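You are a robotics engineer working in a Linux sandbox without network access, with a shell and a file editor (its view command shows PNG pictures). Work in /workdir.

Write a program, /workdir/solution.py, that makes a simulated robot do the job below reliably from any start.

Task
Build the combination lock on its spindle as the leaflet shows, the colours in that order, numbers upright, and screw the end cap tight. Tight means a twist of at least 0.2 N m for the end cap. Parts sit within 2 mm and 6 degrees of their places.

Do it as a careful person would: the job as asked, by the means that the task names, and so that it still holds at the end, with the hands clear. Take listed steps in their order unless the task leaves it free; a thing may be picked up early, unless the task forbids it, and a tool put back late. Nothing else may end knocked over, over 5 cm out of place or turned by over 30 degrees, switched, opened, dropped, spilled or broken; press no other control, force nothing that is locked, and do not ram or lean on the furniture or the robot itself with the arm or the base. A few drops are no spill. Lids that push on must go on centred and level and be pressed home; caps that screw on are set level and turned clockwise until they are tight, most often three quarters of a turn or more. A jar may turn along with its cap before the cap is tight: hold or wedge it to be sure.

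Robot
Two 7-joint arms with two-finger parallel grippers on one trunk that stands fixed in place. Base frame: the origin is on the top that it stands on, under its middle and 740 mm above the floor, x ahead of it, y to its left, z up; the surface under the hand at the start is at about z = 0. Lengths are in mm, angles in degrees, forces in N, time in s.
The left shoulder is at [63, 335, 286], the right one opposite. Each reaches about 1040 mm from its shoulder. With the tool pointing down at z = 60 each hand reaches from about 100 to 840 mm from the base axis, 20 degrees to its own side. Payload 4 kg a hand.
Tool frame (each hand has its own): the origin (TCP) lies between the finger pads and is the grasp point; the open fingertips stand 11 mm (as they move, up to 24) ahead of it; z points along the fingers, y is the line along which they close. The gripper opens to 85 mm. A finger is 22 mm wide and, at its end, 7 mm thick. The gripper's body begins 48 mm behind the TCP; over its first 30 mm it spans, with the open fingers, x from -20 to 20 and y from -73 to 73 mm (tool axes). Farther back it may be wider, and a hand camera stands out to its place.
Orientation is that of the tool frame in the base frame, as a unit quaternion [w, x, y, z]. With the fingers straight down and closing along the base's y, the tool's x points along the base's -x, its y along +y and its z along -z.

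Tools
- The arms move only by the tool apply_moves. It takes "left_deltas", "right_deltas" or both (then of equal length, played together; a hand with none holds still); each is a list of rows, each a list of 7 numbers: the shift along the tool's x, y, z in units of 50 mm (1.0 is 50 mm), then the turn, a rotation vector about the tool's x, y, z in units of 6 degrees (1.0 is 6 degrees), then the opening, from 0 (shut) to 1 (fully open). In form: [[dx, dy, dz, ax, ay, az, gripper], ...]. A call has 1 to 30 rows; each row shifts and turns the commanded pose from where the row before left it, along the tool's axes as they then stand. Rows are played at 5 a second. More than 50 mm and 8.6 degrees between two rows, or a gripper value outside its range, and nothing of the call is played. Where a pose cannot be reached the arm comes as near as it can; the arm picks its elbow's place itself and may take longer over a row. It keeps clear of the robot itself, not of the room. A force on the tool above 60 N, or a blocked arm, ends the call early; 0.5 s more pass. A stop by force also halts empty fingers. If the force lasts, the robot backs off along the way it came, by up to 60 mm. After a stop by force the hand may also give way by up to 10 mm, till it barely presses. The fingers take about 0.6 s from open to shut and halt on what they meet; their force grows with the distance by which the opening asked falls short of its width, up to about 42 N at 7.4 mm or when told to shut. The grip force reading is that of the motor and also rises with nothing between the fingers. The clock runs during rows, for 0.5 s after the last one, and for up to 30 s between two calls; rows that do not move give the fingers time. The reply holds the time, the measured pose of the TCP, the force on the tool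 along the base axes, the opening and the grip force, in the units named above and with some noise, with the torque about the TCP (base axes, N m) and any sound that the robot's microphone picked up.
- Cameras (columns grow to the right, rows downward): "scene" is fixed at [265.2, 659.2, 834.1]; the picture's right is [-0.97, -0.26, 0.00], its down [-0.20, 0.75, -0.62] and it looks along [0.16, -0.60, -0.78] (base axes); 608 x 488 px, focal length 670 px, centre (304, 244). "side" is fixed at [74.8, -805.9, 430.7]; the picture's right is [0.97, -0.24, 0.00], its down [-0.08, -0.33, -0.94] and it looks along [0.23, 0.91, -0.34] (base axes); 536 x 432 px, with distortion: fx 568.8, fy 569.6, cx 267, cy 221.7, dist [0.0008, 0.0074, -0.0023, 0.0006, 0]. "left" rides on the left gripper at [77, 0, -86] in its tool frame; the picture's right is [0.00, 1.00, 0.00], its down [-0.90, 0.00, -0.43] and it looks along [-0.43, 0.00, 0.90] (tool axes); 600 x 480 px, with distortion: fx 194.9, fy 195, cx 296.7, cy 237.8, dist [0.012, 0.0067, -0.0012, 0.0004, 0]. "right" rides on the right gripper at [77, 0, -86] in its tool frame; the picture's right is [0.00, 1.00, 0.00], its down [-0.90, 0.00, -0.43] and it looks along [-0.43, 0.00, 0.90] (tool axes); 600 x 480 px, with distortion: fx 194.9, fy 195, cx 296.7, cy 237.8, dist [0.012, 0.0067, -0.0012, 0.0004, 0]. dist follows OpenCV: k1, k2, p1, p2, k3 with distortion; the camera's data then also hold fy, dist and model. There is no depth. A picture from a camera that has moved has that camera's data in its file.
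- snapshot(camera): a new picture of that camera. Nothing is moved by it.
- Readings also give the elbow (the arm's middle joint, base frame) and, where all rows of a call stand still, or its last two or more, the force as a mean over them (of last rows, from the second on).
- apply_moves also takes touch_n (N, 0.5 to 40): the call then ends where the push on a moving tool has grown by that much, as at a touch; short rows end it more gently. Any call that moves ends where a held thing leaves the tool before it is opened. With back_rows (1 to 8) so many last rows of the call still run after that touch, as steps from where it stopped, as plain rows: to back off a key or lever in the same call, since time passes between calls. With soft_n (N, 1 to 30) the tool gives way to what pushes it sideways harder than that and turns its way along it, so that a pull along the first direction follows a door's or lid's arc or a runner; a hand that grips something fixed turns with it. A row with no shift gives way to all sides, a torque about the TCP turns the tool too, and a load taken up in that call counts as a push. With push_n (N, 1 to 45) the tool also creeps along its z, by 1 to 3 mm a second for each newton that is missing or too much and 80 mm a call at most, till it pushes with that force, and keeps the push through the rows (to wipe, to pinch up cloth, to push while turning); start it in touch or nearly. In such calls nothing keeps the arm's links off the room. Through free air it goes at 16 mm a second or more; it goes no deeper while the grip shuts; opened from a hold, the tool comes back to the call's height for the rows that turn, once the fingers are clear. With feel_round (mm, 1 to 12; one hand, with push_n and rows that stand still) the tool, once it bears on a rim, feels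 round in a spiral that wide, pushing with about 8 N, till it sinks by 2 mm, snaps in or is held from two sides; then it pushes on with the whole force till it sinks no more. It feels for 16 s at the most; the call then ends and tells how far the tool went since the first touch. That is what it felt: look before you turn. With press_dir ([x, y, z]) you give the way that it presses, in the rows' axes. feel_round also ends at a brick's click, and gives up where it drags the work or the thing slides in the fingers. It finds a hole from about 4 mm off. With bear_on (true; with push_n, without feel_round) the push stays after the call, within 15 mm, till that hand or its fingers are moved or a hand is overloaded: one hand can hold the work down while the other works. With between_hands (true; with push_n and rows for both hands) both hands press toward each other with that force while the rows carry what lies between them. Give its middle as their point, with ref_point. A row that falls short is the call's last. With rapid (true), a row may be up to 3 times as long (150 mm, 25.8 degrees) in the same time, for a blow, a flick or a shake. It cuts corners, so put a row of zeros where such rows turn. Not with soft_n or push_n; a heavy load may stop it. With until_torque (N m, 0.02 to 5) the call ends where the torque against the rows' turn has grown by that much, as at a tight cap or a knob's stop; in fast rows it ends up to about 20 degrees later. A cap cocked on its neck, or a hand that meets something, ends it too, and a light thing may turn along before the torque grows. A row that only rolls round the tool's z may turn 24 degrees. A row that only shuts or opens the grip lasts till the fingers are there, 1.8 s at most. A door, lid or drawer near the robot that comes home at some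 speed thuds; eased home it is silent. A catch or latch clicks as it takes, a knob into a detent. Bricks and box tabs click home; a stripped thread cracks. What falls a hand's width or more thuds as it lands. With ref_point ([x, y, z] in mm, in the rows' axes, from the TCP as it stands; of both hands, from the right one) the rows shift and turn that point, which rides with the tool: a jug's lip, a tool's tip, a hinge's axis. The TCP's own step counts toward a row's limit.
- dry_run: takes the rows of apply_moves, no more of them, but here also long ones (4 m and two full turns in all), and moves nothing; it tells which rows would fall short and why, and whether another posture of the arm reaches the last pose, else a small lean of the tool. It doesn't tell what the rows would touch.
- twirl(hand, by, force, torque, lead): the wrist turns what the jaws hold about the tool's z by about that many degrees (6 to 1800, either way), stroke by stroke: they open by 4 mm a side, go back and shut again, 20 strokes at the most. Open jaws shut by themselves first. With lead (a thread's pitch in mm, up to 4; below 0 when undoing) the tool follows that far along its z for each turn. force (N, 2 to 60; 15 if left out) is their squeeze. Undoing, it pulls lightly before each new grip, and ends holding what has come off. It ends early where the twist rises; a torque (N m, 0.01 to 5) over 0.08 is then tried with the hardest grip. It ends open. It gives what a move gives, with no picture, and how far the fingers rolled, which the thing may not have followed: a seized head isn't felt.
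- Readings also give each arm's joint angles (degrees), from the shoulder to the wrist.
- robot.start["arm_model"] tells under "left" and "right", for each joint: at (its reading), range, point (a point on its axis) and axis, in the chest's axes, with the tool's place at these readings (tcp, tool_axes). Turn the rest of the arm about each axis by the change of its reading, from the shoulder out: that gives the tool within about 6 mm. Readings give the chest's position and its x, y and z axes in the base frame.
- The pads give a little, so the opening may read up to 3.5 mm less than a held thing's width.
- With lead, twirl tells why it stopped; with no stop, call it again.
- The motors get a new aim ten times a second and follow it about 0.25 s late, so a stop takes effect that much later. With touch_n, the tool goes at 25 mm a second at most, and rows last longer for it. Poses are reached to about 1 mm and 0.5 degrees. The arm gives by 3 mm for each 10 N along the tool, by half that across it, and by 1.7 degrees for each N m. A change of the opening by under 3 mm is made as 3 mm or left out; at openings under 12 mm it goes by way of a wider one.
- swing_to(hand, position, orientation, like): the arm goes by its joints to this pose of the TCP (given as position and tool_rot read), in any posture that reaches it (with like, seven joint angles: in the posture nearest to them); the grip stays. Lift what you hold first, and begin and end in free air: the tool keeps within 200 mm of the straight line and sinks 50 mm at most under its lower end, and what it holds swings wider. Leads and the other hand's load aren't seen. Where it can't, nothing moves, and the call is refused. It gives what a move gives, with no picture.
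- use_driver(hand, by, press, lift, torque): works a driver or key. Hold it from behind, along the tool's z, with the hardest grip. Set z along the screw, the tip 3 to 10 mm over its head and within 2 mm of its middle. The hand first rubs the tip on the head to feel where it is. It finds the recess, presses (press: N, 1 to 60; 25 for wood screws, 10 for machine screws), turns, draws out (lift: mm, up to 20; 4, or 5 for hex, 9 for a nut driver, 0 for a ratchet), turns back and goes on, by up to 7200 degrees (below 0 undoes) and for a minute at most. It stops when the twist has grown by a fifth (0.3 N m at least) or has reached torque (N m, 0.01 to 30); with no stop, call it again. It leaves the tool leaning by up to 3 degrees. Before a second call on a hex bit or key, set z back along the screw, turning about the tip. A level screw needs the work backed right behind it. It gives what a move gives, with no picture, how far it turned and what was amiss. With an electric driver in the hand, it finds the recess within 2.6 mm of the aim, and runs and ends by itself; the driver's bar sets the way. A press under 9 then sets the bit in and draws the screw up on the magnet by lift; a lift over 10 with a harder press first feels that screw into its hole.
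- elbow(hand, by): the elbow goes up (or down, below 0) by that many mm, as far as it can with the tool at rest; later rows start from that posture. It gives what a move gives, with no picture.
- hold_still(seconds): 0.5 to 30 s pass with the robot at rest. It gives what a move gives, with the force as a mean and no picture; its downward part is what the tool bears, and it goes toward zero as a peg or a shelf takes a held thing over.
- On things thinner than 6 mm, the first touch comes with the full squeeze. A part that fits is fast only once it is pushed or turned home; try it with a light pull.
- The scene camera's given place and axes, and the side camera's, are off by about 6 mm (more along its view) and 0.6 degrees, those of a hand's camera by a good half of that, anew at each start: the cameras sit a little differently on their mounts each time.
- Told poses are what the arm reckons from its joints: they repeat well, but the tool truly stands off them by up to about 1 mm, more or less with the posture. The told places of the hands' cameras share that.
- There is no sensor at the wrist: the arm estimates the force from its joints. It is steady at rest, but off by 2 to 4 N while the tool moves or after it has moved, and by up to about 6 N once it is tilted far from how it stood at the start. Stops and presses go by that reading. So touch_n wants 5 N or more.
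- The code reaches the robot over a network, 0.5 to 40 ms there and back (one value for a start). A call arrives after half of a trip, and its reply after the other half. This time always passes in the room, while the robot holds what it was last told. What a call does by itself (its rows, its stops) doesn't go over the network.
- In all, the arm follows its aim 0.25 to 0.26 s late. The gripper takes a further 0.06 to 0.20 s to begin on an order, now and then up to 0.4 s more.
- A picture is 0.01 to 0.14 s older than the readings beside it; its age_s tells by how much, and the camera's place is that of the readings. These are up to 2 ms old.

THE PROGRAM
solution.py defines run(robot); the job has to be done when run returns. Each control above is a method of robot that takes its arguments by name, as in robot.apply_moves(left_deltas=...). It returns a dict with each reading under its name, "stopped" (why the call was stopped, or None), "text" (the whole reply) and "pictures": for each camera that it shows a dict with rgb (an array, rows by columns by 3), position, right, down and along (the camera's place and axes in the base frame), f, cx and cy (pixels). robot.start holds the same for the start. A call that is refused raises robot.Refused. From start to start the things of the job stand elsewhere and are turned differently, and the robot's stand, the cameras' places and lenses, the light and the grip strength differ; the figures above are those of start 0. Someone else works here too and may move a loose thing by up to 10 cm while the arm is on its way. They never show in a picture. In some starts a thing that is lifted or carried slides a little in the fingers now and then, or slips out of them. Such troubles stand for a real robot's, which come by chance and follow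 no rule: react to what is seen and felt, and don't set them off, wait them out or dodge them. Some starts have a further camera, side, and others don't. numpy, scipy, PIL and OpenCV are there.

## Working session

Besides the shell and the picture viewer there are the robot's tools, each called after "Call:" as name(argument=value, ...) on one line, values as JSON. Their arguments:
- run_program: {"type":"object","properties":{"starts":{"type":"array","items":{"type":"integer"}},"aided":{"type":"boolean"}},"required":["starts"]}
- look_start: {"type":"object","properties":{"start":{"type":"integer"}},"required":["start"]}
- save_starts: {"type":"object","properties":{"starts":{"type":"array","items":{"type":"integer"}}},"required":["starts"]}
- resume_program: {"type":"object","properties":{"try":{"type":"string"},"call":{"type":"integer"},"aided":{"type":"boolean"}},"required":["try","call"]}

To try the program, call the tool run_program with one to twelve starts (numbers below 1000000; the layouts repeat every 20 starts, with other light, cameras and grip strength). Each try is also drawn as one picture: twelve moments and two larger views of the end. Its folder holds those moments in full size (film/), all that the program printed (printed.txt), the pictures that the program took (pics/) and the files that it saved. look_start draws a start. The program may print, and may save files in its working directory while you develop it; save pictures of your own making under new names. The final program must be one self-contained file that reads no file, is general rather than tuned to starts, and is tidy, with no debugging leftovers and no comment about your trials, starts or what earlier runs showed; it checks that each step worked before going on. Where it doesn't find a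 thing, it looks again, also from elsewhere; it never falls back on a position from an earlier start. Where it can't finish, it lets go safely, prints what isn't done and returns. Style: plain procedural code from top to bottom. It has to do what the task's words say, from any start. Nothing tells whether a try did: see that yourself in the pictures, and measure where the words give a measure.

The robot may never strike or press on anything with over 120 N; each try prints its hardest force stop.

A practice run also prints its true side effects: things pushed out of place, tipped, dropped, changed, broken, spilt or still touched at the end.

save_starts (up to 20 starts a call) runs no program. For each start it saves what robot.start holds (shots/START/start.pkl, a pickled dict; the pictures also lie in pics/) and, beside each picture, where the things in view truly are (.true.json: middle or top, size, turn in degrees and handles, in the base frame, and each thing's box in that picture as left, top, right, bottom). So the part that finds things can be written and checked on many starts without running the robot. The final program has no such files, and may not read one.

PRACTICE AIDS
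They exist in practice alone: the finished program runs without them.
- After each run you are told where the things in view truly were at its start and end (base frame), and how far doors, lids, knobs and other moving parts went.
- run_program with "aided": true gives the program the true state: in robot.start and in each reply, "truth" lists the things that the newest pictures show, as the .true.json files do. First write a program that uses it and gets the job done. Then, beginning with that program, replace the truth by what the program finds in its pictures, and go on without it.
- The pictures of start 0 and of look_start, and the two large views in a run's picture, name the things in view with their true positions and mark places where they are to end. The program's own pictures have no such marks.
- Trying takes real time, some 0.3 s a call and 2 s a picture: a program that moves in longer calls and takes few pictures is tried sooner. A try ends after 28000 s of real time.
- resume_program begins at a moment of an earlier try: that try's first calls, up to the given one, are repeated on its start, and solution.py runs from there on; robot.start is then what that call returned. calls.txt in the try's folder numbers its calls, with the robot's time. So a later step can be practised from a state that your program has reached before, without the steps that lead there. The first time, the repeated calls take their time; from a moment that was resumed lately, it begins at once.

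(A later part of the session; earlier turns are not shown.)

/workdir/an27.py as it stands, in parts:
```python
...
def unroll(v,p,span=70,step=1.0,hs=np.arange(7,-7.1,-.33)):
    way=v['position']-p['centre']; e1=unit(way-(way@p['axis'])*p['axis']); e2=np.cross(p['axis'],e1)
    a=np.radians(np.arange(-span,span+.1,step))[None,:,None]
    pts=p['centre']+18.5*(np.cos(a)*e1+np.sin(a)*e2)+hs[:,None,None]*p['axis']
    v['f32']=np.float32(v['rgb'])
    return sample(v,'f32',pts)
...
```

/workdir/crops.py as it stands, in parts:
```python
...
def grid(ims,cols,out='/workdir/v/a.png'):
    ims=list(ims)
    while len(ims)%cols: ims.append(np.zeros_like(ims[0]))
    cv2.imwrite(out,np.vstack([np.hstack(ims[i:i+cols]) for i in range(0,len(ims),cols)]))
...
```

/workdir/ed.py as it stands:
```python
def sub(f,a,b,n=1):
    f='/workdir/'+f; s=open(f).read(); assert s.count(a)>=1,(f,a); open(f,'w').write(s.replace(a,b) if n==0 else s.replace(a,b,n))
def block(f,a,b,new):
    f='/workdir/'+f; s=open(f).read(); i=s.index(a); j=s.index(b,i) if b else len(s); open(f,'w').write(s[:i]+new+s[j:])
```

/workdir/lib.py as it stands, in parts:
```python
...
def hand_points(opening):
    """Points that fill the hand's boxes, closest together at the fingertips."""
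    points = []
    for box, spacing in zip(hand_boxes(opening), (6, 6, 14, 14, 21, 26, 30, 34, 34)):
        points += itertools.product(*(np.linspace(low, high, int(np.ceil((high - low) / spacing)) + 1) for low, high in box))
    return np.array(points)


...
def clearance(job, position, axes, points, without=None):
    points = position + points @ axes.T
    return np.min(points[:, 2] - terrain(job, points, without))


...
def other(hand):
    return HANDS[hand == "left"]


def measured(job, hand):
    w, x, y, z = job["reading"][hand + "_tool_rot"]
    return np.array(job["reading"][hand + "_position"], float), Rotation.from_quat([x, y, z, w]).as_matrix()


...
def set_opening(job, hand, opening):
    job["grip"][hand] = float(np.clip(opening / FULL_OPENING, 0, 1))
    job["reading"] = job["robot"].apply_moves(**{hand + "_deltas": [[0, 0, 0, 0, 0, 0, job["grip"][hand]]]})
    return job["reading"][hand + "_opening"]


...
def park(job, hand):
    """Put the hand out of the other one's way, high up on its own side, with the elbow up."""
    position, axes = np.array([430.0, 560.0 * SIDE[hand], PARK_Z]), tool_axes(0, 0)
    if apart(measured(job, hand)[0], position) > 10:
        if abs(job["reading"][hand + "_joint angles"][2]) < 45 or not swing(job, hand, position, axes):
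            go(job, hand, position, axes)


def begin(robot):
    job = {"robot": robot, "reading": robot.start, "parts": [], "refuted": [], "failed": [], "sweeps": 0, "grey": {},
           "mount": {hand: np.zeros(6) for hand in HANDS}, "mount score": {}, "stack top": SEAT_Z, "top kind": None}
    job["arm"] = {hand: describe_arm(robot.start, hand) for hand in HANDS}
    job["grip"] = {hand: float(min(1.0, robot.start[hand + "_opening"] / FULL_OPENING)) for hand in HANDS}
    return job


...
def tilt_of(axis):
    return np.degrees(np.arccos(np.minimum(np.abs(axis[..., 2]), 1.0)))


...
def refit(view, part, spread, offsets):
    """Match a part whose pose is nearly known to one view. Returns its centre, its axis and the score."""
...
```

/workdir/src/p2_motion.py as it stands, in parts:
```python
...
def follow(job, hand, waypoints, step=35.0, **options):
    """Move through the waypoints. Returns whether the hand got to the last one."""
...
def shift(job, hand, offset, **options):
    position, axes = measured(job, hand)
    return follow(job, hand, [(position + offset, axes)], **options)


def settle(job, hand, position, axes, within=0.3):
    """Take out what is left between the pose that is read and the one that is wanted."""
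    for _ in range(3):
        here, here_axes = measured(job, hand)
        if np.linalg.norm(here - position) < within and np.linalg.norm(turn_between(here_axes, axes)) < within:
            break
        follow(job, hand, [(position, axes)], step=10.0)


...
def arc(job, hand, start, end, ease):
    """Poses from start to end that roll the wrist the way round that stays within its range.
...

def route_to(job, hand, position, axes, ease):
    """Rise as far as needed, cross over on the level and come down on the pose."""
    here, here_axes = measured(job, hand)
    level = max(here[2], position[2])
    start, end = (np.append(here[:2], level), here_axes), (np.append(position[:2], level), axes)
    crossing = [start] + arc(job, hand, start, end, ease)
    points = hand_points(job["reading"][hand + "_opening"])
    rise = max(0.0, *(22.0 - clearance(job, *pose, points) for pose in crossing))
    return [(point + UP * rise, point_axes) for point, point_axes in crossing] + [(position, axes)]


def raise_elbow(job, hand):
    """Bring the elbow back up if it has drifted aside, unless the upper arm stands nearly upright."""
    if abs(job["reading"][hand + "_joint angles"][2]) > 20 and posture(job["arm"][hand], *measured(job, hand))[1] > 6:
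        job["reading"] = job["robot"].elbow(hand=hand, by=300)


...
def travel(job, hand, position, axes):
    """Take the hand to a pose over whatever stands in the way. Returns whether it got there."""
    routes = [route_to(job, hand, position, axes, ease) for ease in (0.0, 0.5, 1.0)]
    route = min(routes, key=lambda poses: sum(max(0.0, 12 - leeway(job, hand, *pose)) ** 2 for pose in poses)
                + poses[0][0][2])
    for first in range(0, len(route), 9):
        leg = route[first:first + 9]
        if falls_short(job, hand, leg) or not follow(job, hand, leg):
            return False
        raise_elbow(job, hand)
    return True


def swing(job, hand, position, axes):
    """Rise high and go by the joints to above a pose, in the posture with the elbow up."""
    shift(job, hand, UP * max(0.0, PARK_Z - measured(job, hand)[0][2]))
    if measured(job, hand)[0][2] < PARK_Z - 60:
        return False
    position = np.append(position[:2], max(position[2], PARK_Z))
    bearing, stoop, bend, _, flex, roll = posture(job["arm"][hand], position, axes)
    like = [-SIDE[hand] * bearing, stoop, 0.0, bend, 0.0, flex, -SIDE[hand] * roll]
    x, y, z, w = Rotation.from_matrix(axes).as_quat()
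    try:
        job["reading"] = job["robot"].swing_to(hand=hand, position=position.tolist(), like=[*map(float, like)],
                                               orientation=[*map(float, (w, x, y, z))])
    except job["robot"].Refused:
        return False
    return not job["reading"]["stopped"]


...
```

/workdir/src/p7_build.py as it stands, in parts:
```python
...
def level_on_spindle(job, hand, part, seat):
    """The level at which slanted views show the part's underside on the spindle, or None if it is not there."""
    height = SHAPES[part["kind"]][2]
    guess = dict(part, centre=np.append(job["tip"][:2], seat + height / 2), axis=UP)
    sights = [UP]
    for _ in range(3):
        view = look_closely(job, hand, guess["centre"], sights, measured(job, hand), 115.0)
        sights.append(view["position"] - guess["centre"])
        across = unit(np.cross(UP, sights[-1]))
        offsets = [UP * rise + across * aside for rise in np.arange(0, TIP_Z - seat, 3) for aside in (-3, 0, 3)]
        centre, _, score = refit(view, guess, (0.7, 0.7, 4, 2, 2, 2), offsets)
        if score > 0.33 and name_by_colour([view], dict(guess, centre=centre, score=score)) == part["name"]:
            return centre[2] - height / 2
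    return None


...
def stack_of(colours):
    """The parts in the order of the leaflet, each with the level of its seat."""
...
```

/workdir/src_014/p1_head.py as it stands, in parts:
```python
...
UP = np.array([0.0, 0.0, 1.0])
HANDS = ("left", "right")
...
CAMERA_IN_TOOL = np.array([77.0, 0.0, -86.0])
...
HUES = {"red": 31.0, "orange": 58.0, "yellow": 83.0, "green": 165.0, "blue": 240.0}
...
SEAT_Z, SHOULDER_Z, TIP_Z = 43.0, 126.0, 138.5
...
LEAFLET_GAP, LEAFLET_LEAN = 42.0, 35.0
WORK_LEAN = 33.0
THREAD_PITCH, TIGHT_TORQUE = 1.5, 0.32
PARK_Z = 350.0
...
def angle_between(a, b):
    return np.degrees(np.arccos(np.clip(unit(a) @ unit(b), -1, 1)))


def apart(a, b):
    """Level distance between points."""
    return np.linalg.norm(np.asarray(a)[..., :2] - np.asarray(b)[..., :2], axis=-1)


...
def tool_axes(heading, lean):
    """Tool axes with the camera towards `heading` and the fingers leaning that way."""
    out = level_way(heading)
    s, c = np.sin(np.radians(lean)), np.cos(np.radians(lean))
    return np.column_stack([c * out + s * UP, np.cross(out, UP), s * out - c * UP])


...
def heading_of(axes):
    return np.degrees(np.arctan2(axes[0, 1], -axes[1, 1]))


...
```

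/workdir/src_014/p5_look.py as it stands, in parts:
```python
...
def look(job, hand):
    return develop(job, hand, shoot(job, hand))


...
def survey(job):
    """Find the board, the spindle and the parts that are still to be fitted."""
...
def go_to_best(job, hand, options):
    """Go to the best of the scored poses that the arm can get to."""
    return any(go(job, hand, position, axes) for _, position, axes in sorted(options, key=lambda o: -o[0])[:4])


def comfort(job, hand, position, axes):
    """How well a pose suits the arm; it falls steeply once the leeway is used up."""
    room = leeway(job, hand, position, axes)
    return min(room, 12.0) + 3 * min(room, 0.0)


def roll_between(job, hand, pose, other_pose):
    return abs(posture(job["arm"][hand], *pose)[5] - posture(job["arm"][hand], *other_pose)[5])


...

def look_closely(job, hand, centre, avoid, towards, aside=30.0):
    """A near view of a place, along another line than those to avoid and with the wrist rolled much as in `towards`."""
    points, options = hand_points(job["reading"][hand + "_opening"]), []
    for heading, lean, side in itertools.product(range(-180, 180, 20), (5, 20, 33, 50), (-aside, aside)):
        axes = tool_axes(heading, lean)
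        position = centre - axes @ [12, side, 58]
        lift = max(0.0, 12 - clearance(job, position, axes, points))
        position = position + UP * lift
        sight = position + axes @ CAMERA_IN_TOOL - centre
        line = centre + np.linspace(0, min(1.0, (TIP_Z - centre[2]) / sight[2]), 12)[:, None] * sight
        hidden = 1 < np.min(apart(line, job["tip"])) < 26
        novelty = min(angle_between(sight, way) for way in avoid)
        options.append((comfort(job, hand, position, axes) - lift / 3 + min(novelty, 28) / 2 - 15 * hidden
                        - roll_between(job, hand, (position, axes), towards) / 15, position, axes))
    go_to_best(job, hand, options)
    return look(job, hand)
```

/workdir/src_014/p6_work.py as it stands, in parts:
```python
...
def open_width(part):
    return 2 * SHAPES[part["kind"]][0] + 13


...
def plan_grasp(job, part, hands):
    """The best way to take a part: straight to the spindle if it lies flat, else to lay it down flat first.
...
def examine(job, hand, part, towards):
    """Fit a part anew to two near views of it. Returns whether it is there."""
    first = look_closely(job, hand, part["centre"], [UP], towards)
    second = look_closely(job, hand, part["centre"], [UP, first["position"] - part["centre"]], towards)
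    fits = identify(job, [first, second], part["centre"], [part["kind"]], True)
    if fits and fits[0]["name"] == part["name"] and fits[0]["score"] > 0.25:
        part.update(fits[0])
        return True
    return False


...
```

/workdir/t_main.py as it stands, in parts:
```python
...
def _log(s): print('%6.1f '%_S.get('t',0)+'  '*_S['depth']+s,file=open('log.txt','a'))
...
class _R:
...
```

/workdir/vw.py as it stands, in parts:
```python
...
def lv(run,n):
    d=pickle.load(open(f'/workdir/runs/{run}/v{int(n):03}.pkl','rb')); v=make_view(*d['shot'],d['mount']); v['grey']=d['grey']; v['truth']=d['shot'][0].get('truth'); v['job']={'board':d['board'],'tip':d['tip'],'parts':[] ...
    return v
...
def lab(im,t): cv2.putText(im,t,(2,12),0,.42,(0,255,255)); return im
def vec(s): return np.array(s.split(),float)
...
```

```bash
cd /workdir && python3 - <<'E'
from ed import *
block('src/p5_look.py','def look_closely',None,'''def look_closely(job, hand, centre, avoid, towards, style):
    """A near view of a place, along another line than those to avoid and with the wrist rolled much as in `towards`."""
    places, slant = VIEW_STYLES[style]
    points, options = hand_points(job["reading"][hand + "_opening"]), []
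    for heading, lean, place in itertools.product(range(-180, 180, 20), (-40, -25, 5, 20, 33, 50), places):
        axes = tool_axes(heading, lean)
        position = centre - axes @ place
        lift = max(0.0, 12 - clearance(job, position, axes, points))
        position = position + UP * lift
        sight = position + axes @ CAMERA_IN_TOOL - centre
        line = centre + np.linspace(0, min(1.0, (TIP_Z - centre[2]) / sight[2]), 12)[:, None] * sight
        hidden = 1 < np.min(apart(line, job["tip"])) < 26
        novelty = min(angle_between(sight, way) for way in avoid)
        off_slant = max(0.0, abs(angle_between(sight, UP) - slant) - 12)
        options.append((comfort(job, hand, position, axes) - lift / 3 + min(novelty, 28) / 2 - 15 * hidden
                        - off_slant / 2.5 - roll_between(job, hand, (position, axes), towards) / 15, position, axes))
    go_to_best(job, hand, options)
    return look(job, hand)


''')
sub('src/p1_head.py','''WORK_LEAN = 33.0
''','''# Near views: where the thing may lie in the tool's axes, and how far the line of sight should slant.
VIEW_STYLES = {"above": (((12, -30, 58), (12, 30, 58)), 24.0), "stack": (((12, -115, 58), (12, 115, 58)), 40.0),
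               "wall": (((45, 0, 0), (32, 0, 15)), 68.0)}
WORK_LEAN = 33.0
''')
sub('src/p6_work.py','[UP], towards)','[UP], towards, "above")')
sub('src/p6_work.py','part["centre"]], towards)','part["centre"]], towards, "above")')
sub('src/p7_build.py','measured(job, hand), 115.0)','measured(job, hand), "stack")')
E
cat > t_walls.py <<'E'
def run(robot):
    job = begin(_R(robot))
    job["to fit"] = [name for name, _ in stack_of(HUES)] + ["cap"]
    survey(job)
    for part in sorted([p for p in job['parts'] if p['kind']=='ring'],key=lambda p:p['centre'][1]):
        plan=plan_grasp(job,part,HANDS); hand=plan['hand']
        if tilt_of(part['axis'])>9: continue
        park(job, other(hand)); set_opening(job, hand, open_width(part))
        if not examine(job,hand,part,plan['pose']): continue
        sights=[UP]
        for i in range(3):
            v=look_closely(job,hand,part['centre'],sights,plan['pose'],'wall'); sights.append(v['position']-part['centre'])
            _log('WALL %d %s %s slant %.0f dist %.0f direct %s'%(v['n'],part['name'],np.array2string(part['centre'],precision=2),angle_between(UP,sights[-1]),np.linalg.norm(sights[-1]),plan['direct']))
E
python3 build.py t_main.py t_walls.py
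```

```text
(no output)
```

Call:
run_program(starts=[0,3,4,6,7,12], aided=true)

```text
start 0: the program ran to its end; ended at 234 s after 177 calls; force stops 0; side effects: none; picture: runs/015_start0/film.png
truly, at the start (base frame, mm): code hub middle [251.0, 265.0, 15.0], turned 52.0 degrees; blue number ring middle [308.0, -197.0, 15.0], turned -4.0 degrees; spacer ring middle [395.0, 259.0, 19.0], turned -90.0 degrees; code hub middle [333.0, -7.0, 15.0], turned 95.0 degrees; yellow number ring middle [313.0, -286.0, 15.0], turned 6.0 degrees; spacer ring middle [395.0, 191.0, 19.0], turned -90.0 degrees; code hub middle [334.0, 84.0, 15.0], turned -121.0 degrees; red number ring middle [201.0, 151.0, 12.0], turned -54.0 degrees; spacer ring middle [395.0, 123.0, 19.0], turned -90.0 degrees; code hub middle [308.0, 293.0, 15.0], turned 65.0 degrees; green number ring middle [196.0, 32.0, 11.0], turned -119.0 degrees; spacer ring middle [395.0, 55.0, 19.0], turned -90.0 degrees; code hub middle [346.0, 276.0, 15.0], turned -3.0 degrees; orange number ring middle [229.0, -122.0, 15.0], turned 150.0 degrees; reset collar middle [446.0, -57.0, 15.0], turned 132.0 degrees; end cap middle [420.0, -176.0, 19.0], turned 90.0 degrees
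truly, at the end (base frame, mm): code hub middle [251.0, 265.0, 15.0], turned 52.0 degrees; blue number ring middle [308.0, -197.0, 15.0], turned -4.0 degrees; spacer ring middle [395.0, 259.0, 19.0], turned -90.0 degrees; code hub middle [333.0, -7.0, 15.0], turned 95.0 degrees; yellow number ring middle [313.0, -286.0, 15.0], turned 6.0 degrees; spacer ring middle [395.0, 191.0, 19.0], turned -90.0 degrees; code hub middle [334.0, 84.0, 15.0], turned -121.0 degrees; red number ring middle [201.0, 151.0, 12.0], turned -54.0 degrees; spacer ring middle [395.0, 123.0, 19.0], turned -90.0 degrees; code hub middle [308.0, 293.0, 15.0], turned 65.0 degrees; green number ring middle [196.0, 32.0, 11.0], turned -119.0 degrees; spacer ring middle [395.0, 55.0, 19.0], turned -90.0 degrees; code hub middle [346.0, 276.0, 15.0], turned -3.0 degrees; orange number ring middle [229.0, -122.0, 15.0], turned 150.0 degrees; reset collar middle [446.0, -57.0, 15.0], turned 132.0 degrees; end cap middle [420.0, -176.0, 19.0], turned 90.0 degrees

start 3: the program ran to its end; ended at 232 s after 189 calls; force stops 0; side effects: none; picture: runs/015_start3/film.png
truly, at the start (base frame, mm): code hub middle [174.0, 186.0, 15.0], turned 75.0 degrees; blue number ring middle [175.0, 0.0, 15.0], turned -53.0 degrees; spacer ring middle [345.0, 209.0, 19.0], turned -90.0 degrees; code hub middle [285.0, -22.0, 15.0], turned 18.0 degrees; yellow number ring middle [310.0, -306.0, 15.0], turned -14.0 degrees; spacer ring middle [345.0, 141.0, 19.0], turned -90.0 degrees; code hub middle [169.0, 87.0, 15.0], turned 173.0 degrees; red number ring middle [380.0, -277.0, 15.0], turned 12.0 degrees; spacer ring middle [345.0, 73.0, 19.0], turned -90.0 degrees; code hub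 middle [240.0, 176.0, 15.0], turned -179.0 degrees; green number ring middle [149.0, -293.0, 11.0], turned -121.0 degrees; spacer ring middle [345.0, 5.0, 19.0], turned -90.0 degrees; code hub middle [231.0, 251.0, 15.0], turned 87.0 degrees; orange number ring middle [205.0, -218.0, 15.0], turned -90.0 degrees; reset collar middle [377.0, -51.0, 15.0], turned -16.0 degrees; end cap middle [326.0, -231.0, 19.0], turned 90.0 degrees
truly, at the end (base frame, mm): code hub middle [174.0, 186.0, 15.0], turned 75.0 degrees; blue number ring middle [175.0, 0.0, 15.0], turned -53.0 degrees; spacer ring middle [345.0, 209.0, 19.0], turned -90.0 degrees; code hub middle [285.0, -22.0, 15.0], turned 18.0 degrees; yellow number ring middle [310.0, -306.0, 15.0], turned -14.0 degrees; spacer ring middle [345.0, 141.0, 19.0], turned -90.0 degrees; code hub middle [169.0, 87.0, 15.0], turned 173.0 degrees; red number ring middle [380.0, -277.0, 15.0], turned 12.0 degrees; spacer ring middle [345.0, 73.0, 19.0], turned -90.0 degrees; code hub middle [240.0, 176.0, 15.0], turned -179.0 degrees; green number ring middle [149.0, -293.0, 11.0], turned -121.0 degrees; spacer ring middle [345.0, 5.0, 19.0], turned -90.0 degrees; code hub middle [231.0, 251.0, 15.0], turned 87.0 degrees; orange number ring middle [205.0, -218.0, 15.0], turned -90.0 degrees; reset collar middle [377.0, -51.0, 15.0], turned -16.0 degrees; end cap middle [326.0, -231.0, 19.0], turned 90.0 degrees

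start 4: the program ran to its end; ended at 233 s after 184 calls; force stops 0; side effects: none; picture: runs/015_start4/film.png
truly, at the start (base frame, mm): code hub middle [172.0, -264.0, 15.0], turned 178.0 degrees; blue number ring middle [248.0, 45.0, 15.0], turned 64.0 degrees; spacer ring middle [345.0, 160.0, 19.0], turned -90.0 degrees; code hub middle [417.0, 198.0, 15.0], turned 162.0 degrees; yellow number ring middle [251.0, -346.0, 15.0], turned 77.0 degrees; spacer ring middle [345.0, 92.0, 19.0], turned -90.0 degrees; code hub middle [145.0, 18.0, 6.0], turned -33.0 degrees; red number ring middle [152.0, -118.0, 12.0], turned 70.0 degrees; spacer ring middle [345.0, 24.0, 19.0], turned -90.0 degrees; code hub middle [173.0, 195.0, 15.0], turned 107.0 degrees; green number ring middle [223.0, -221.0, 15.0], turned 134.0 degrees; spacer ring middle [345.0, -44.0, 19.0], turned -90.0 degrees; code hub middle [322.0, 218.0, 15.0], turned 80.0 degrees; orange number ring middle [358.0, -351.0, 15.0], turned -32.0 degrees; reset collar middle [404.0, -278.0, 15.0], turned 77.0 degrees; end cap middle [394.0, -167.0, 19.0], turned 51.0 degrees
truly, at the end (base frame, mm): code hub middle [172.0, -264.0, 15.0], turned 178.0 degrees; blue number ring middle [248.0, 45.0, 15.0], turned 64.0 degrees; spacer ring middle [345.0, 160.0, 19.0], turned -90.0 degrees; code hub middle [417.0, 198.0, 15.0], turned 162.0 degrees; yellow number ring middle [251.0, -346.0, 15.0], turned 77.0 degrees; spacer ring middle [345.0, 92.0, 19.0], turned -90.0 degrees; code hub middle [145.0, 18.0, 6.0], turned -33.0 degrees; red number ring middle [152.0, -118.0, 12.0], turned 70.0 degrees; spacer ring middle [345.0, 24.0, 19.0], turned -90.0 degrees; code hub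 middle [173.0, 195.0, 15.0], turned 107.0 degrees; green number ring middle [223.0, -221.0, 15.0], turned 134.0 degrees; spacer ring middle [345.0, -44.0, 19.0], turned -90.0 degrees; code hub middle [322.0, 218.0, 15.0], turned 80.0 degrees; orange number ring middle [358.0, -351.0, 15.0], turned -32.0 degrees; reset collar middle [404.0, -278.0, 15.0], turned 77.0 degrees; end cap middle [394.0, -167.0, 19.0], turned 51.0 degrees

start 6: the program ran to its end; ended at 176 s after 142 calls; force stops 0; side effects: none; picture: runs/015_start6/film.png
truly, at the start (base frame, mm): code hub middle [197.0, 44.0, 6.0], turned 46.0 degrees; blue number ring middle [223.0, -95.0, 15.0], turned -42.0 degrees; spacer ring middle [395.0, 110.0, 19.0], turned -90.0 degrees; code hub middle [300.0, -66.0, 15.0], turned -96.0 degrees; yellow number ring middle [294.0, -255.0, 15.0], turned 1.0 degrees; spacer ring middle [395.0, 42.0, 19.0], turned -90.0 degrees; code hub middle [304.0, 205.0, 6.0], turned -75.0 degrees; red number ring middle [202.0, -226.0, 12.0], turned -177.0 degrees; spacer ring middle [395.0, -26.0, 19.0], turned -90.0 degrees; code hub middle [226.0, -152.0, 15.0], turned -90.0 degrees; green number ring middle [198.0, -379.0, 11.0], turned 2.0 degrees; spacer ring middle [395.0, -94.0, 19.0], turned -90.0 degrees; code hub middle [385.0, 169.0, 15.0], turned -63.0 degrees; orange number ring middle [228.0, -306.0, 15.0], turned 10.0 degrees; reset collar middle [345.0, -347.0, 15.0], turned -71.0 degrees; end cap middle [455.0, -11.0, 19.0], turned 156.0 degrees
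truly, at the end (base frame, mm): code hub middle [197.0, 44.0, 6.0], turned 46.0 degrees; blue number ring middle [223.0, -95.0, 15.0], turned -42.0 degrees; spacer ring middle [395.0, 110.0, 19.0], turned -90.0 degrees; code hub middle [300.0, -66.0, 15.0], turned -96.0 degrees; yellow number ring middle [294.0, -255.0, 15.0], turned 1.0 degrees; spacer ring middle [395.0, 42.0, 19.0], turned -90.0 degrees; code hub middle [304.0, 205.0, 6.0], turned -75.0 degrees; red number ring middle [202.0, -226.0, 12.0], turned -177.0 degrees; spacer ring middle [395.0, -26.0, 19.0], turned -90.0 degrees; code hub middle [226.0, -152.0, 15.0], turned -90.0 degrees; green number ring middle [198.0, -379.0, 11.0], turned 2.0 degrees; spacer ring middle [395.0, -94.0, 19.0], turned -90.0 degrees; code hub middle [385.0, 169.0, 15.0], turned -63.0 degrees; orange number ring middle [228.0, -306.0, 15.0], turned 10.0 degrees; reset collar middle [345.0, -347.0, 15.0], turned -71.0 degrees; end cap middle [455.0, -11.0, 19.0], turned 156.0 degrees

start 7: the program ran to its end; ended at 213 s after 181 calls; force stops 0; side effects: none; picture: runs/015_start7/film.png
truly, at the start (base frame, mm): code hub middle [350.0, 101.0, 15.0], turned 124.0 degrees; blue number ring middle [233.0, -348.0, 15.0], turned 114.0 degrees; spacer ring middle [395.0, 110.0, 19.0], turned -90.0 degrees; code hub middle [199.0, 106.0, 11.0], turned 90.0 degrees; yellow number ring middle [212.0, -121.0, 15.0], turned 24.0 degrees; spacer ring middle [395.0, 42.0, 19.0], turned -90.0 degrees; code hub middle [387.0, 194.0, 6.0], turned -131.0 degrees; red number ring middle [232.0, -271.0, 15.0], turned -48.0 degrees; spacer ring middle [395.0, -26.0, 19.0], turned -90.0 degrees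; code hub middle [239.0, 39.0, 15.0], turned 103.0 degrees; green number ring middle [379.0, -405.0, 15.0], turned -25.0 degrees; spacer ring middle [395.0, -94.0, 19.0], turned -90.0 degrees; code hub middle [437.0, 97.0, 15.0], turned 100.0 degrees; orange number ring middle [225.0, -408.0, 15.0], turned 1.0 degrees; reset collar middle [368.0, -152.0, 15.0], turned -54.0 degrees; end cap middle [453.0, -242.0, 19.0], turned 108.0 degrees
truly, at the end (base frame, mm): code hub middle [350.0, 101.0, 15.0], turned 124.0 degrees; blue number ring middle [271.0, -343.0, 15.0], turned 109.0 degrees; spacer ring middle [395.0, 110.0, 19.0], turned -90.0 degrees; code hub middle [199.0, 106.0, 11.0], turned 90.0 degrees; yellow number ring middle [212.0, -121.0, 15.0], turned 24.0 degrees; spacer ring middle [395.0, 42.0, 19.0], turned -90.0 degrees; code hub middle [387.0, 194.0, 6.0], turned -131.0 degrees; red number ring middle [232.0, -271.0, 15.0], turned -48.0 degrees; spacer ring middle [395.0, -26.0, 19.0], turned -90.0 degrees; code hub middle [239.0, 39.0, 15.0], turned 103.0 degrees; green number ring middle [379.0, -405.0, 15.0], turned -25.0 degrees; spacer ring middle [395.0, -94.0, 19.0], turned -90.0 degrees; code hub middle [437.0, 97.0, 15.0], turned 100.0 degrees; orange number ring middle [225.0, -408.0, 15.0], turned 1.0 degrees; reset collar middle [368.0, -152.0, 15.0], turned -54.0 degrees; end cap middle [453.0, -242.0, 19.0], turned 108.0 degrees

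start 12: the program ran to its end; ended at 207 s after 244 calls; force stops 0; side effects: none; picture: runs/015_start12/film.png
truly, at the start (base frame, mm): code hub middle [121.0, 120.0, 6.0], turned -95.0 degrees; blue number ring middle [410.0, -207.0, 15.0], turned 27.0 degrees; spacer ring middle [395.0, 259.0, 19.0], turned -90.0 degrees; code hub middle [231.0, -10.0, 15.0], turned 34.0 degrees; yellow number ring middle [299.0, -236.0, 15.0], turned -113.0 degrees; spacer ring middle [395.0, 191.0, 19.0], turned -90.0 degrees; code hub middle [217.0, 180.0, 15.0], turned 176.0 degrees; red number ring middle [230.0, 55.0, 15.0], turned -178.0 degrees; spacer ring middle [395.0, 123.0, 19.0], turned -90.0 degrees; code hub middle [243.0, 271.0, 15.0], turned -109.0 degrees; green number ring middle [312.0, 185.0, 15.0], turned -16.0 degrees; spacer ring middle [395.0, 55.0, 19.0], turned -90.0 degrees; code hub middle [274.0, 322.0, 15.0], turned 167.0 degrees; orange number ring middle [201.0, -141.0, 12.0], turned 83.0 degrees; reset collar middle [455.0, 110.0, 15.0], turned -83.0 degrees; end cap middle [342.0, -127.0, 19.0], turned -79.0 degrees
truly, at the end (base frame, mm): code hub middle [121.0, 120.0, 6.0], turned -95.0 degrees; blue number ring middle [410.0, -207.0, 15.0], turned 27.0 degrees; spacer ring middle [395.0, 259.0, 19.0], turned -90.0 degrees; code hub middle [231.0, -10.0, 15.0], turned 34.0 degrees; yellow number ring middle [299.0, -236.0, 15.0], turned -113.0 degrees; spacer ring middle [395.0, 191.0, 19.0], turned -90.0 degrees; code hub middle [217.0, 180.0, 15.0], turned 176.0 degrees; red number ring middle [230.0, 55.0, 15.0], turned -178.0 degrees; spacer ring middle [395.0, 123.0, 19.0], turned -90.0 degrees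; code hub middle [243.0, 271.0, 15.0], turned -109.0 degrees; green number ring middle [312.0, 185.0, 15.0], turned -16.0 degrees; spacer ring middle [395.0, 55.0, 19.0], turned -90.0 degrees; code hub middle [274.0, 322.0, 15.0], turned 167.0 degrees; orange number ring middle [201.0, -141.0, 12.0], turned 83.0 degrees; reset collar middle [455.0, 110.0, 15.0], turned -83.0 degrees; end cap middle [342.0, -127.0, 19.0], turned -79.0 degrees
```

```bash
cd /workdir && grep -h -E 'WALL|!!|dry' runs/015*/log.txt | cut -c1-120 | head -40; cat > an35.py <<'E'
from an27 import *
import os
def walls(prefix=('015',)):
    for run in sorted(os.listdir('runs')):
        if run[:3] not in prefix: continue
        for m in re.finditer(r'WALL (\d+) (\w+) \[(.*?)\] slant (\d+)',open(f'runs/{run}/log.txt').read()):
            yield run,lv(run,m[1]),{'kind':'ring','name':m[2],'centre':vec(m[3]),'axis':UP},int(m[4])
if __name__=='__main__':
    ims=[];ims2=[]
    for run,v,p,sl in walls():
        c,_,s=refit(v,p,(1.5,1.5,.3,.5,.5,.5),[np.zeros(3)]); d=c-p['centre']; p=dict(p,centre=c)
        ims.append(lab(np.pad(cv2.resize(np.uint8(unroll(v,p))[...,::-1],None,fx=2,fy=2),((14,2),(2,2),(0,0))),f'{run[9:]} {v["n"]} sl{sl} s{s:.2f} d{np.linalg.norm(d):.1f}'))
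    grid(ims,6)
E
python3 an35.py
```

```text
  10.9 !! call 2 swing_to left:  | [430.1 560.4 349.6] F [-1.4, -0.1, -1.3] open 85.1 
 101.2 WALL 11 yellow [ 311.74 -286.18   15.57] slant 60 dist 93 direct True
 104.8 WALL 12 yellow [ 311.74 -286.18   15.57] slant 63 dist 111 direct True
 119.3 WALL 13 yellow [ 311.74 -286.18   15.57] slant 64 dist 111 direct True
 151.7 WALL 16 blue [ 307.29 -198.27   15.56] slant 62 dist 110 direct True
 154.1 WALL 17 blue [ 307.29 -198.27   15.56] slant 62 dist 110 direct True
 156.6 WALL 18 blue [ 307.29 -198.27   15.56] slant 58 dist 93 direct True
 185.4 WALL 21 orange [ 229.03 -122.21   15.13] slant 48 dist 113 direct True
 193.9 WALL 22 orange [ 229.03 -122.21   15.13] slant 60 dist 92 direct True
 197.4 WALL 23 orange [ 229.03 -122.21   15.13] slant 59 dist 93 direct True
 223.1 WALL 26 green [196.72  31.9   11.71] slant 45 dist 114 direct False
 228.6 WALL 27 green [196.72  31.9   11.71] slant 41 dist 95 direct False
 234.2 WALL 28 green [196.72  31.9   11.71] slant 45 dist 114 direct False
  11.5 !! call 2 swing_to left:  | [430.  559.9 349.9] F [0.2, 0.5, -1.3] open 85.2 
  95.1 WALL 11 yellow [ 299.05 -235.22   14.18] slant 47 dist 117 direct True
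 110.2 WALL 12 yellow [ 299.05 -235.22   14.18] slant 63 dist 114 direct True
 114.4 WALL 13 yellow [ 299.05 -235.22   14.18] slant 62 dist 115 direct True
 114.4 dry: left hand would fall short: row 1, 2, 3 (row 1: joint 6 at its end (1 is at the shoulder); short by 113.0 mm
 122.4 dry: right hand would fall short: row 4, 5, 6, 7, 8, 9 (row 4: the arm would meet the other arm; short by 4.0 mm 
 123.1 dry: right hand would fall short: row 7, 8, 9 (row 7: the arm would meet the other arm; short by 13.0 mm and 7.0 
 123.9 dry: right hand would fall short: row 6, 7, 8, 9 (row 6: the arm would meet the other arm; short by 9.0 mm and 4.
 124.8 dry: right hand would fall short: row 5, 6, 7, 8, 9 (row 5: the arm would meet the other arm; short by 11.0 mm an
 125.6 dry: right hand would fall short: row 5, 6, 7, 8, 9 (row 5: the arm would meet the other arm; short by 4.0 mm and
 126.6 dry: right hand would fall short: row 7, 8, 9 (row 7: the arm would meet the other arm; short by 13.0 mm and 7.0 
 127.5 dry: right hand would fall short: row 6, 7, 8, 9 (row 6: the arm would meet the other arm; short by 9.0 mm and 4.
 128.3 dry: right hand would fall short: row 5, 6, 7, 8, 9 (row 5: the arm would meet the other arm; short by 11.0 mm an
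 129.1 dry: right hand would fall short: row 3, 4, 5, 6, 7, 8, 9 (row 3: the arm would meet the other arm; short by 6.0 
 130.3 dry: right hand would fall short: row 4, 5, 6, 7, 8, 9 (row 4: the arm would meet the other arm; short by 29.0 mm
 131.1 dry: right hand would fall short: row 3, 4, 5, 6, 7, 8, 9 (row 3: the arm would meet the other arm; short by 6.0 
 131.9 dry: right hand would fall short: row 4, 5, 6, 7, 8, 9 (row 4: the arm would meet the other arm; short by 8.0 mm 
 132.7 WALL 16 blue [ 409.56 -206.44   14.98] slant 22 dist 460 direct True
 132.7 dry: right hand would fall short: row 3, 4, 5, 6, 7, 8, 9 (row 3: the arm would meet the other arm; short by 6.0 
 133.8 dry: right hand would fall short: row 4, 5, 6, 7, 8, 9 (row 4: the arm would meet the other arm; short by 29.0 mm
 134.6 dry: right hand would fall short: row 3, 4, 5, 6, 7, 8, 9 (row 3: the arm would meet the other arm; short by 6.0 
 135.4 dry: right hand would fall short: row 4, 5, 6, 7, 8, 9 (row 4: the arm would meet the other arm; short by 8.0 mm 
 136.2 WALL 17 blue [ 409.56 -206.44   14.98] slant 22 dist 460 direct True
 136.2 dry: right hand would fall short: row 3, 4, 5, 6, 7, 8, 9 (row 3: the arm would meet the other arm; short by 6.0 
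 137.2 dry: right hand would fall short: row 4, 5, 6, 7, 8, 9 (row 4: the arm would meet the other arm; short by 29.0 mm
 138.1 dry: right hand would fall short: row 3, 4, 5, 6, 7, 8, 9 (row 3: the arm would meet the other arm; short by 6.0 
 138.9 dry: right hand would fall short: row 4, 5, 6, 7, 8, 9 (row 4: the arm would meet the other arm; short by 8.0 mm 
```

View /workdir/v/a.png

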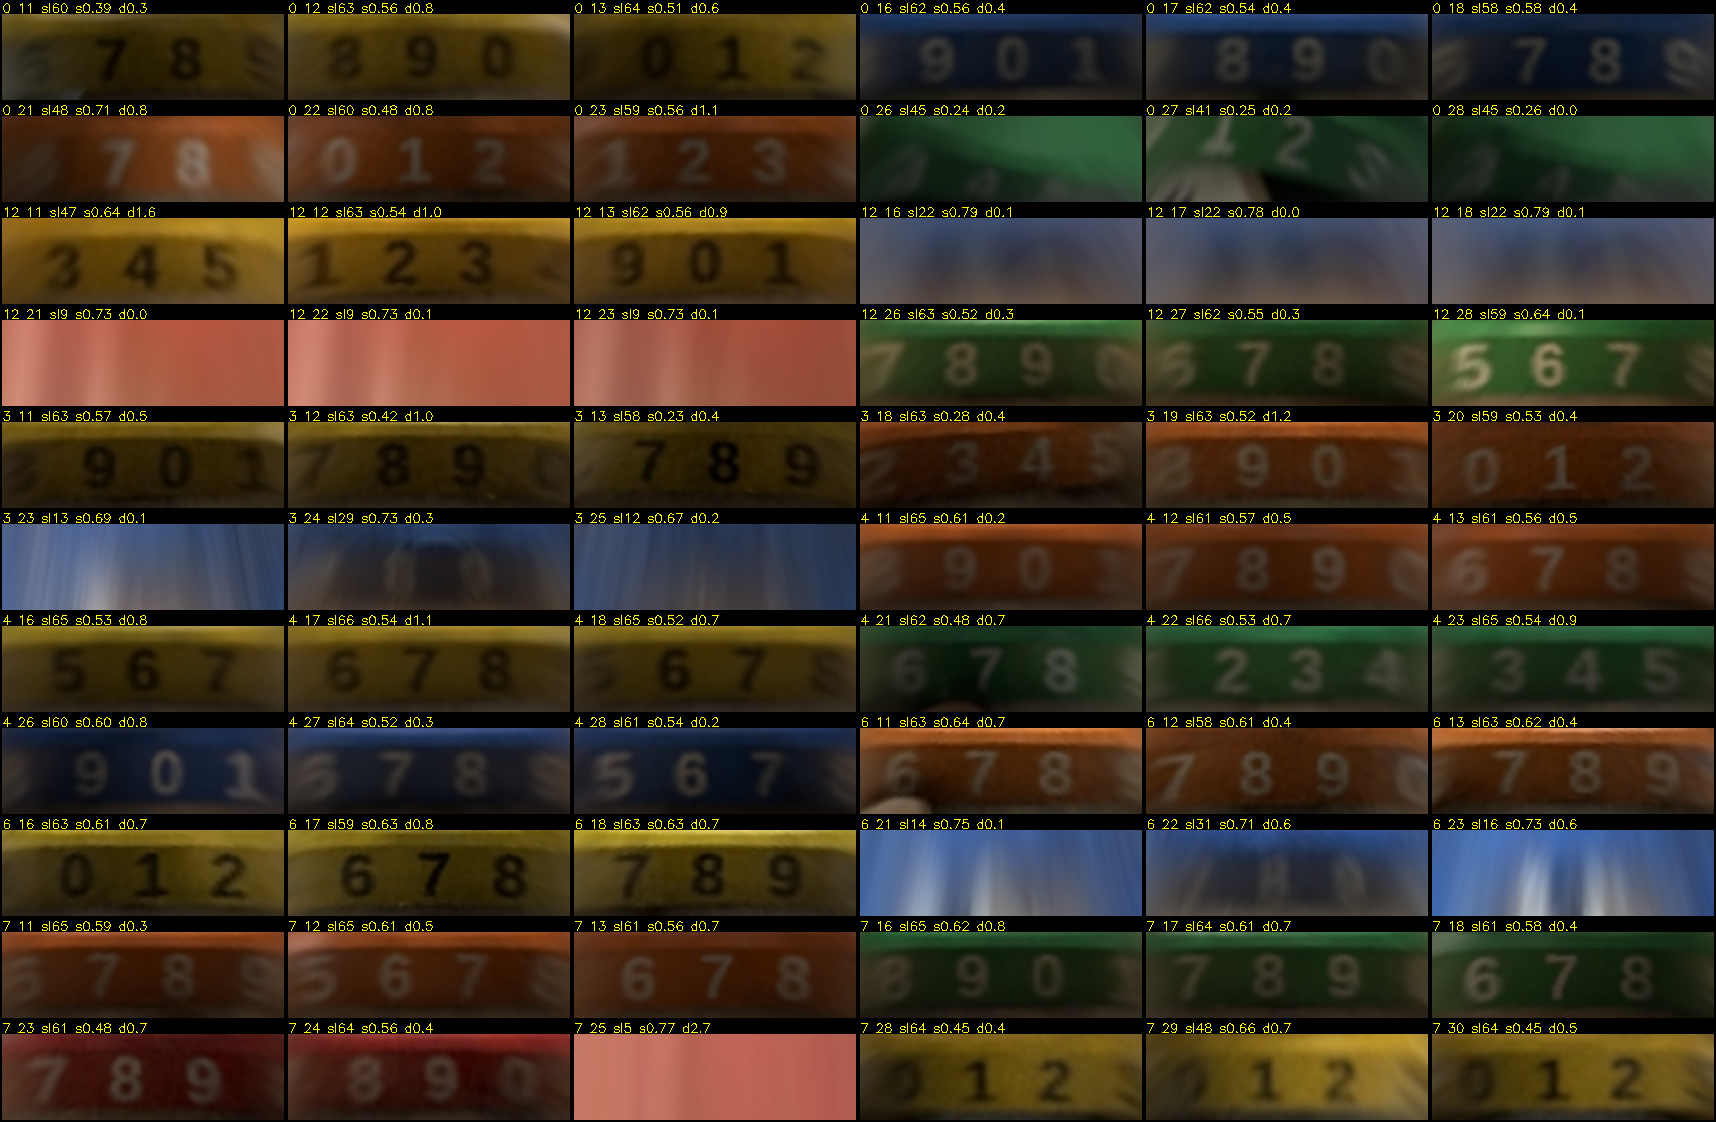

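```bash
cd /workdir && grep -v 'right hand would' runs/015_start12/log.txt | sed -n 4,26p | cut -c1-330; for s in 3 4 6 7 0; do echo "# $s"; grep -E 'dry|!!|travel' runs/015_start$s/log.txt | cut -c1-200|head -8; done; grep -n -B1 -A3 'swing' runs/015_start12/calls.txt | head -40
```

```text
  48.2   <hub [243.2 271.2  15. ] tilt 0 s 0.82> <blue [ 410.4 -207.6   14.9] tilt 0 s 0.80> <hub [274.2 321.2  15. ] tilt 0 s 0.80> <green [311.3 184.4  15.4] tilt 0 s 0.79> <spacer [395.8  55.6  18.1] tilt 0 s 0.78> <yellow [ 300.1 -235.9   14.7] tilt 0 s 0.77> <hub [121.2 120.2   6. ] tilt 0 s 0.76> <spacer [395.3 191.2  18.4
  88.8 identify  (view9, view10) [ 300.08 -235.93   14.73] (ring) True = (<yellow [ 299.  -235.2   14.2] tilt 0 s 0.73>)
  88.8 examine  left <yellow [ 299.  -235.2   14.2] tilt 0 s 0.73> ([ 301.32 -231.29   38.01], h-105/l33) = True
  95.1 WALL 11 yellow [ 299.05 -235.22   14.18] slant 47 dist 117 direct True
 110.2 WALL 12 yellow [ 299.05 -235.22   14.18] slant 63 dist 114 direct True
 114.4 WALL 13 yellow [ 299.05 -235.22   14.18] slant 62 dist 115 direct True
 114.4 dry: left hand would fall short: row 1, 2, 3 (row 1: joint 6 at its end (1 is at the shoulder); short by 113.0 mm and 0.0 degrees; another posture of the arm reaches the last pose)
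 114.4 travel  left [430. 560. 350.] h0/l0 = False
 122.4 travel  right [ 436.62 -185.24   71.64] h160/l5 = False
 123.1 travel  right [ 416.09 -241.62   71.64] h160/l5 = False
 123.9 travel  right [ 404.12 -241.53   71.64] h140/l5 = False
 124.8 travel  right [ 442.69 -195.56   71.64] h140/l5 = False
 125.6 travel  right [ 436.62 -185.24   71.64] h160/l5 = False
 126.6 travel  right [ 416.09 -241.62   71.64] h160/l5 = False
 127.5 travel  right [ 404.12 -241.53   71.64] h140/l5 = False
 128.3 travel  right [ 442.69 -195.56   71.64] h140/l5 = False
 129.1 identify  (view14, view15) [ 410.37 -207.61   14.91] (ring) True = (<blue [ 409.6 -206.4   15. ] tilt 0 s 0.85>)
 129.1 examine  right <blue [ 409.6 -206.4   15. ] tilt 0 s 0.85> ([ 412.77 -211.77   38.19], h120/l33) = True
 129.1 travel  right [ 412.14 -221.09   47.04] h100/l-40 = False
 130.3 travel  right [ 415.55 -240.39   44.16] h100/l-40 = False
 131.1 travel  right [ 406.98 -221.09   47.04] h80/l-40 = False
 131.9 travel  right [ 417.   -219.32   47.04] h120/l-40 = False
 132.7 WALL 16 blue [ 409.56 -206.44   14.98] slant 22 dist 460 direct True
# 3
  11.5 !! call 2 swing_to left:  | [430.5 559.3 349.6] F [0.2, -0.4, 0.2] open 85.1 
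 110.5 dry: left hand would fall short: row 1, 2 (row 1: joint 4 at its end (1 is at the shoulder); short by 92.0 mm and 0.0 degrees; another posture of the arm reaches the last pose)
 110.5 travel  left [430. 560. 350.] h0/l0 = False
 122.5 dry: right hand would fall short: row 1, 2, 3, 4 (row 1: the arm would meet the other arm; short by 5.0 mm and 3.0 degrees; no clear posture reaches the last pose from here; it does with the to
 122.5 travel  right [ 373.09 -311.29   71.94] h140/l5 = False
 123.3 dry: right hand would fall short: row 2, 3, 4, 5 (row 2: the arm would meet the other arm; short by 17.0 mm and 4.0 degrees; no clear posture reaches the last pose from here; it does with the t
 123.3 travel  right [ 411.66 -265.33   71.94] h140/l5 = False
 124.1 dry: right hand would fall short: row 2, 3, 4 (row 2: the arm would meet the other arm; short by 12.0 mm and 0.0 degrees; no clear posture reaches the last pose from here; it does with the tool
# 4
# 6
# 7
 170.7 dry: left hand would fall short: row 5, 6, 7, 8, 9 (row 5: joint 6 at its end (1 is at the shoulder); short by 1.0 mm and 9.0 degrees; no clear posture reaches the last pose from here; it does 
 170.7 travel  left [ 242.03 -291.33   44.6 ] h120/l-25 = False
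 173.4 dry: left hand would fall short: row 8, 9 (row 8: the arm would meet the other arm; short by 2.0 mm and 6.0 degrees; no clear posture reaches the last pose from here; it does with the tool turn
 173.4 travel  left [ 199.46 -245.49   44.6 ] h-40/l-25 = False
 177.5 !! call 143 swing_to left:  | [ 198.6 -245.5  350.6] F [0.1, 0.7, -1.3] open 50.4 
 177.5 dry: left hand would fall short: row 5, 6 (row 5: the arm would meet the other arm; short by 0.0 mm and 21.0 degrees; another posture of the arm reaches the last pose)
 177.5 travel  left [ 199.46 -245.49   44.6 ] h-40/l-25 = False
 177.5 dry: left hand would fall short: row 4, 5, 6 (row 4: the arm would meet the other arm; short by 2.0 mm and 4.0 degrees; another posture of the arm reaches the last pose)
# 0
  10.9 !! call 2 swing_to left:  | [430.1 560.4 349.6] F [-1.4, -0.1, -1.3] open 85.1 
1-1 1.3 s apply_moves
2:2 11.5 s swing_to
3-3 12.2 s apply_moves
4-4 12.3 s dry_run
5-5 14.6 s apply_moves
--
131-131 142.7 s apply_moves
132:132 154.8 s swing_to
133-133 154.8 s dry_run
134-134 154.9 s dry_run
135-135 155.6 s apply_moves
--
148-148 160.7 s apply_moves
149:149 161.4 s swing_to
150-150 161.4 s dry_run
151-151 161.4 s snapshot
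152-152 161.9 s dry_run
--
180-180 172.9 s apply_moves
181:181 182.3 s swing_to
182-182 182.4 s dry_run
183-183 183.5 s apply_moves
184-184 184.2 s apply_moves
```

```bash
cd /workdir && python3 - <<'E'
from ed import *
block('src/p2_motion.py','def route_to','def raise_elbow','''def routes_to(job, hand, position, axes, ease):
    """Two ways that rise as far as needed, cross over and come down on the pose: one level and one sloping."""
    here, here_axes = measured(job, hand)
    start, end = (here * [1, 1, 0], here_axes), (position * [1, 1, 0], axes)
    crossing = [start] + arc(job, hand, start, end, ease)
    points = hand_points(job["reading"][hand + "_opening"])
    clear = max(22.0 - clearance(job, *pose, points) for pose in crossing)
    first, last = max(here[2], clear), max(position[2], clear)
    return [[(point + UP * level, point_axes) for (point, point_axes), level in zip(crossing, levels)] + [(position, axes)]
            for levels in ([max(first, last)] * len(crossing), np.linspace(first, last, len(crossing)))]


''')
sub('src/p2_motion.py','''    routes = [route_to(job, hand, position, axes, ease) for ease in (0.0, 0.5, 1.0)]
''','''    routes = [route for ease in (0.0, 0.5, 1.0) for route in routes_to(job, hand, position, axes, ease)]
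''')
sub('src/p2_motion.py','''    shift(job, hand, UP * max(0.0, PARK_Z - measured(job, hand)[0][2]))
    if measured''','''    here, here_axes = measured(job, hand)
    if here[2] < PARK_Z - 30:
        follow(job, hand, [(here + UP * 30, here_axes), (np.append(here[:2], PARK_Z), tool_axes(heading_of(here_axes), 0))])
    if measured''')
sub('src/p2_motion.py','"""Rise high and go','"""Rise high, straighten the tool and go')
block('src/p1_head.py','# Near views','WORK_LEAN','''# Near views: the tool's leans, where the thing may lie in the tool's axes, and the slant wanted of the line of sight.
VIEW_STYLES = {"above": ((-40, -25, 5, 20, 33, 50), ((12, -30, 58), (12, 30, 58)), 24.0),
               "stack": ((5, 20, 33, 50), ((12, -115, 58), (12, 115, 58)), 40.0),
               "wall": ((-25, -10, 5), ((45, -120, 32), (45, 120, 32)), 60.0)}
''')
sub('src/p5_look.py','places, slant = VIEW','leans, places, slant = VIEW')
sub('src/p5_look.py','(-40, -25, 5, 20, 33, 50), places','leans, places')
E
python3 build.py t_main.py t_walls.py
```

```text
(no output)
```

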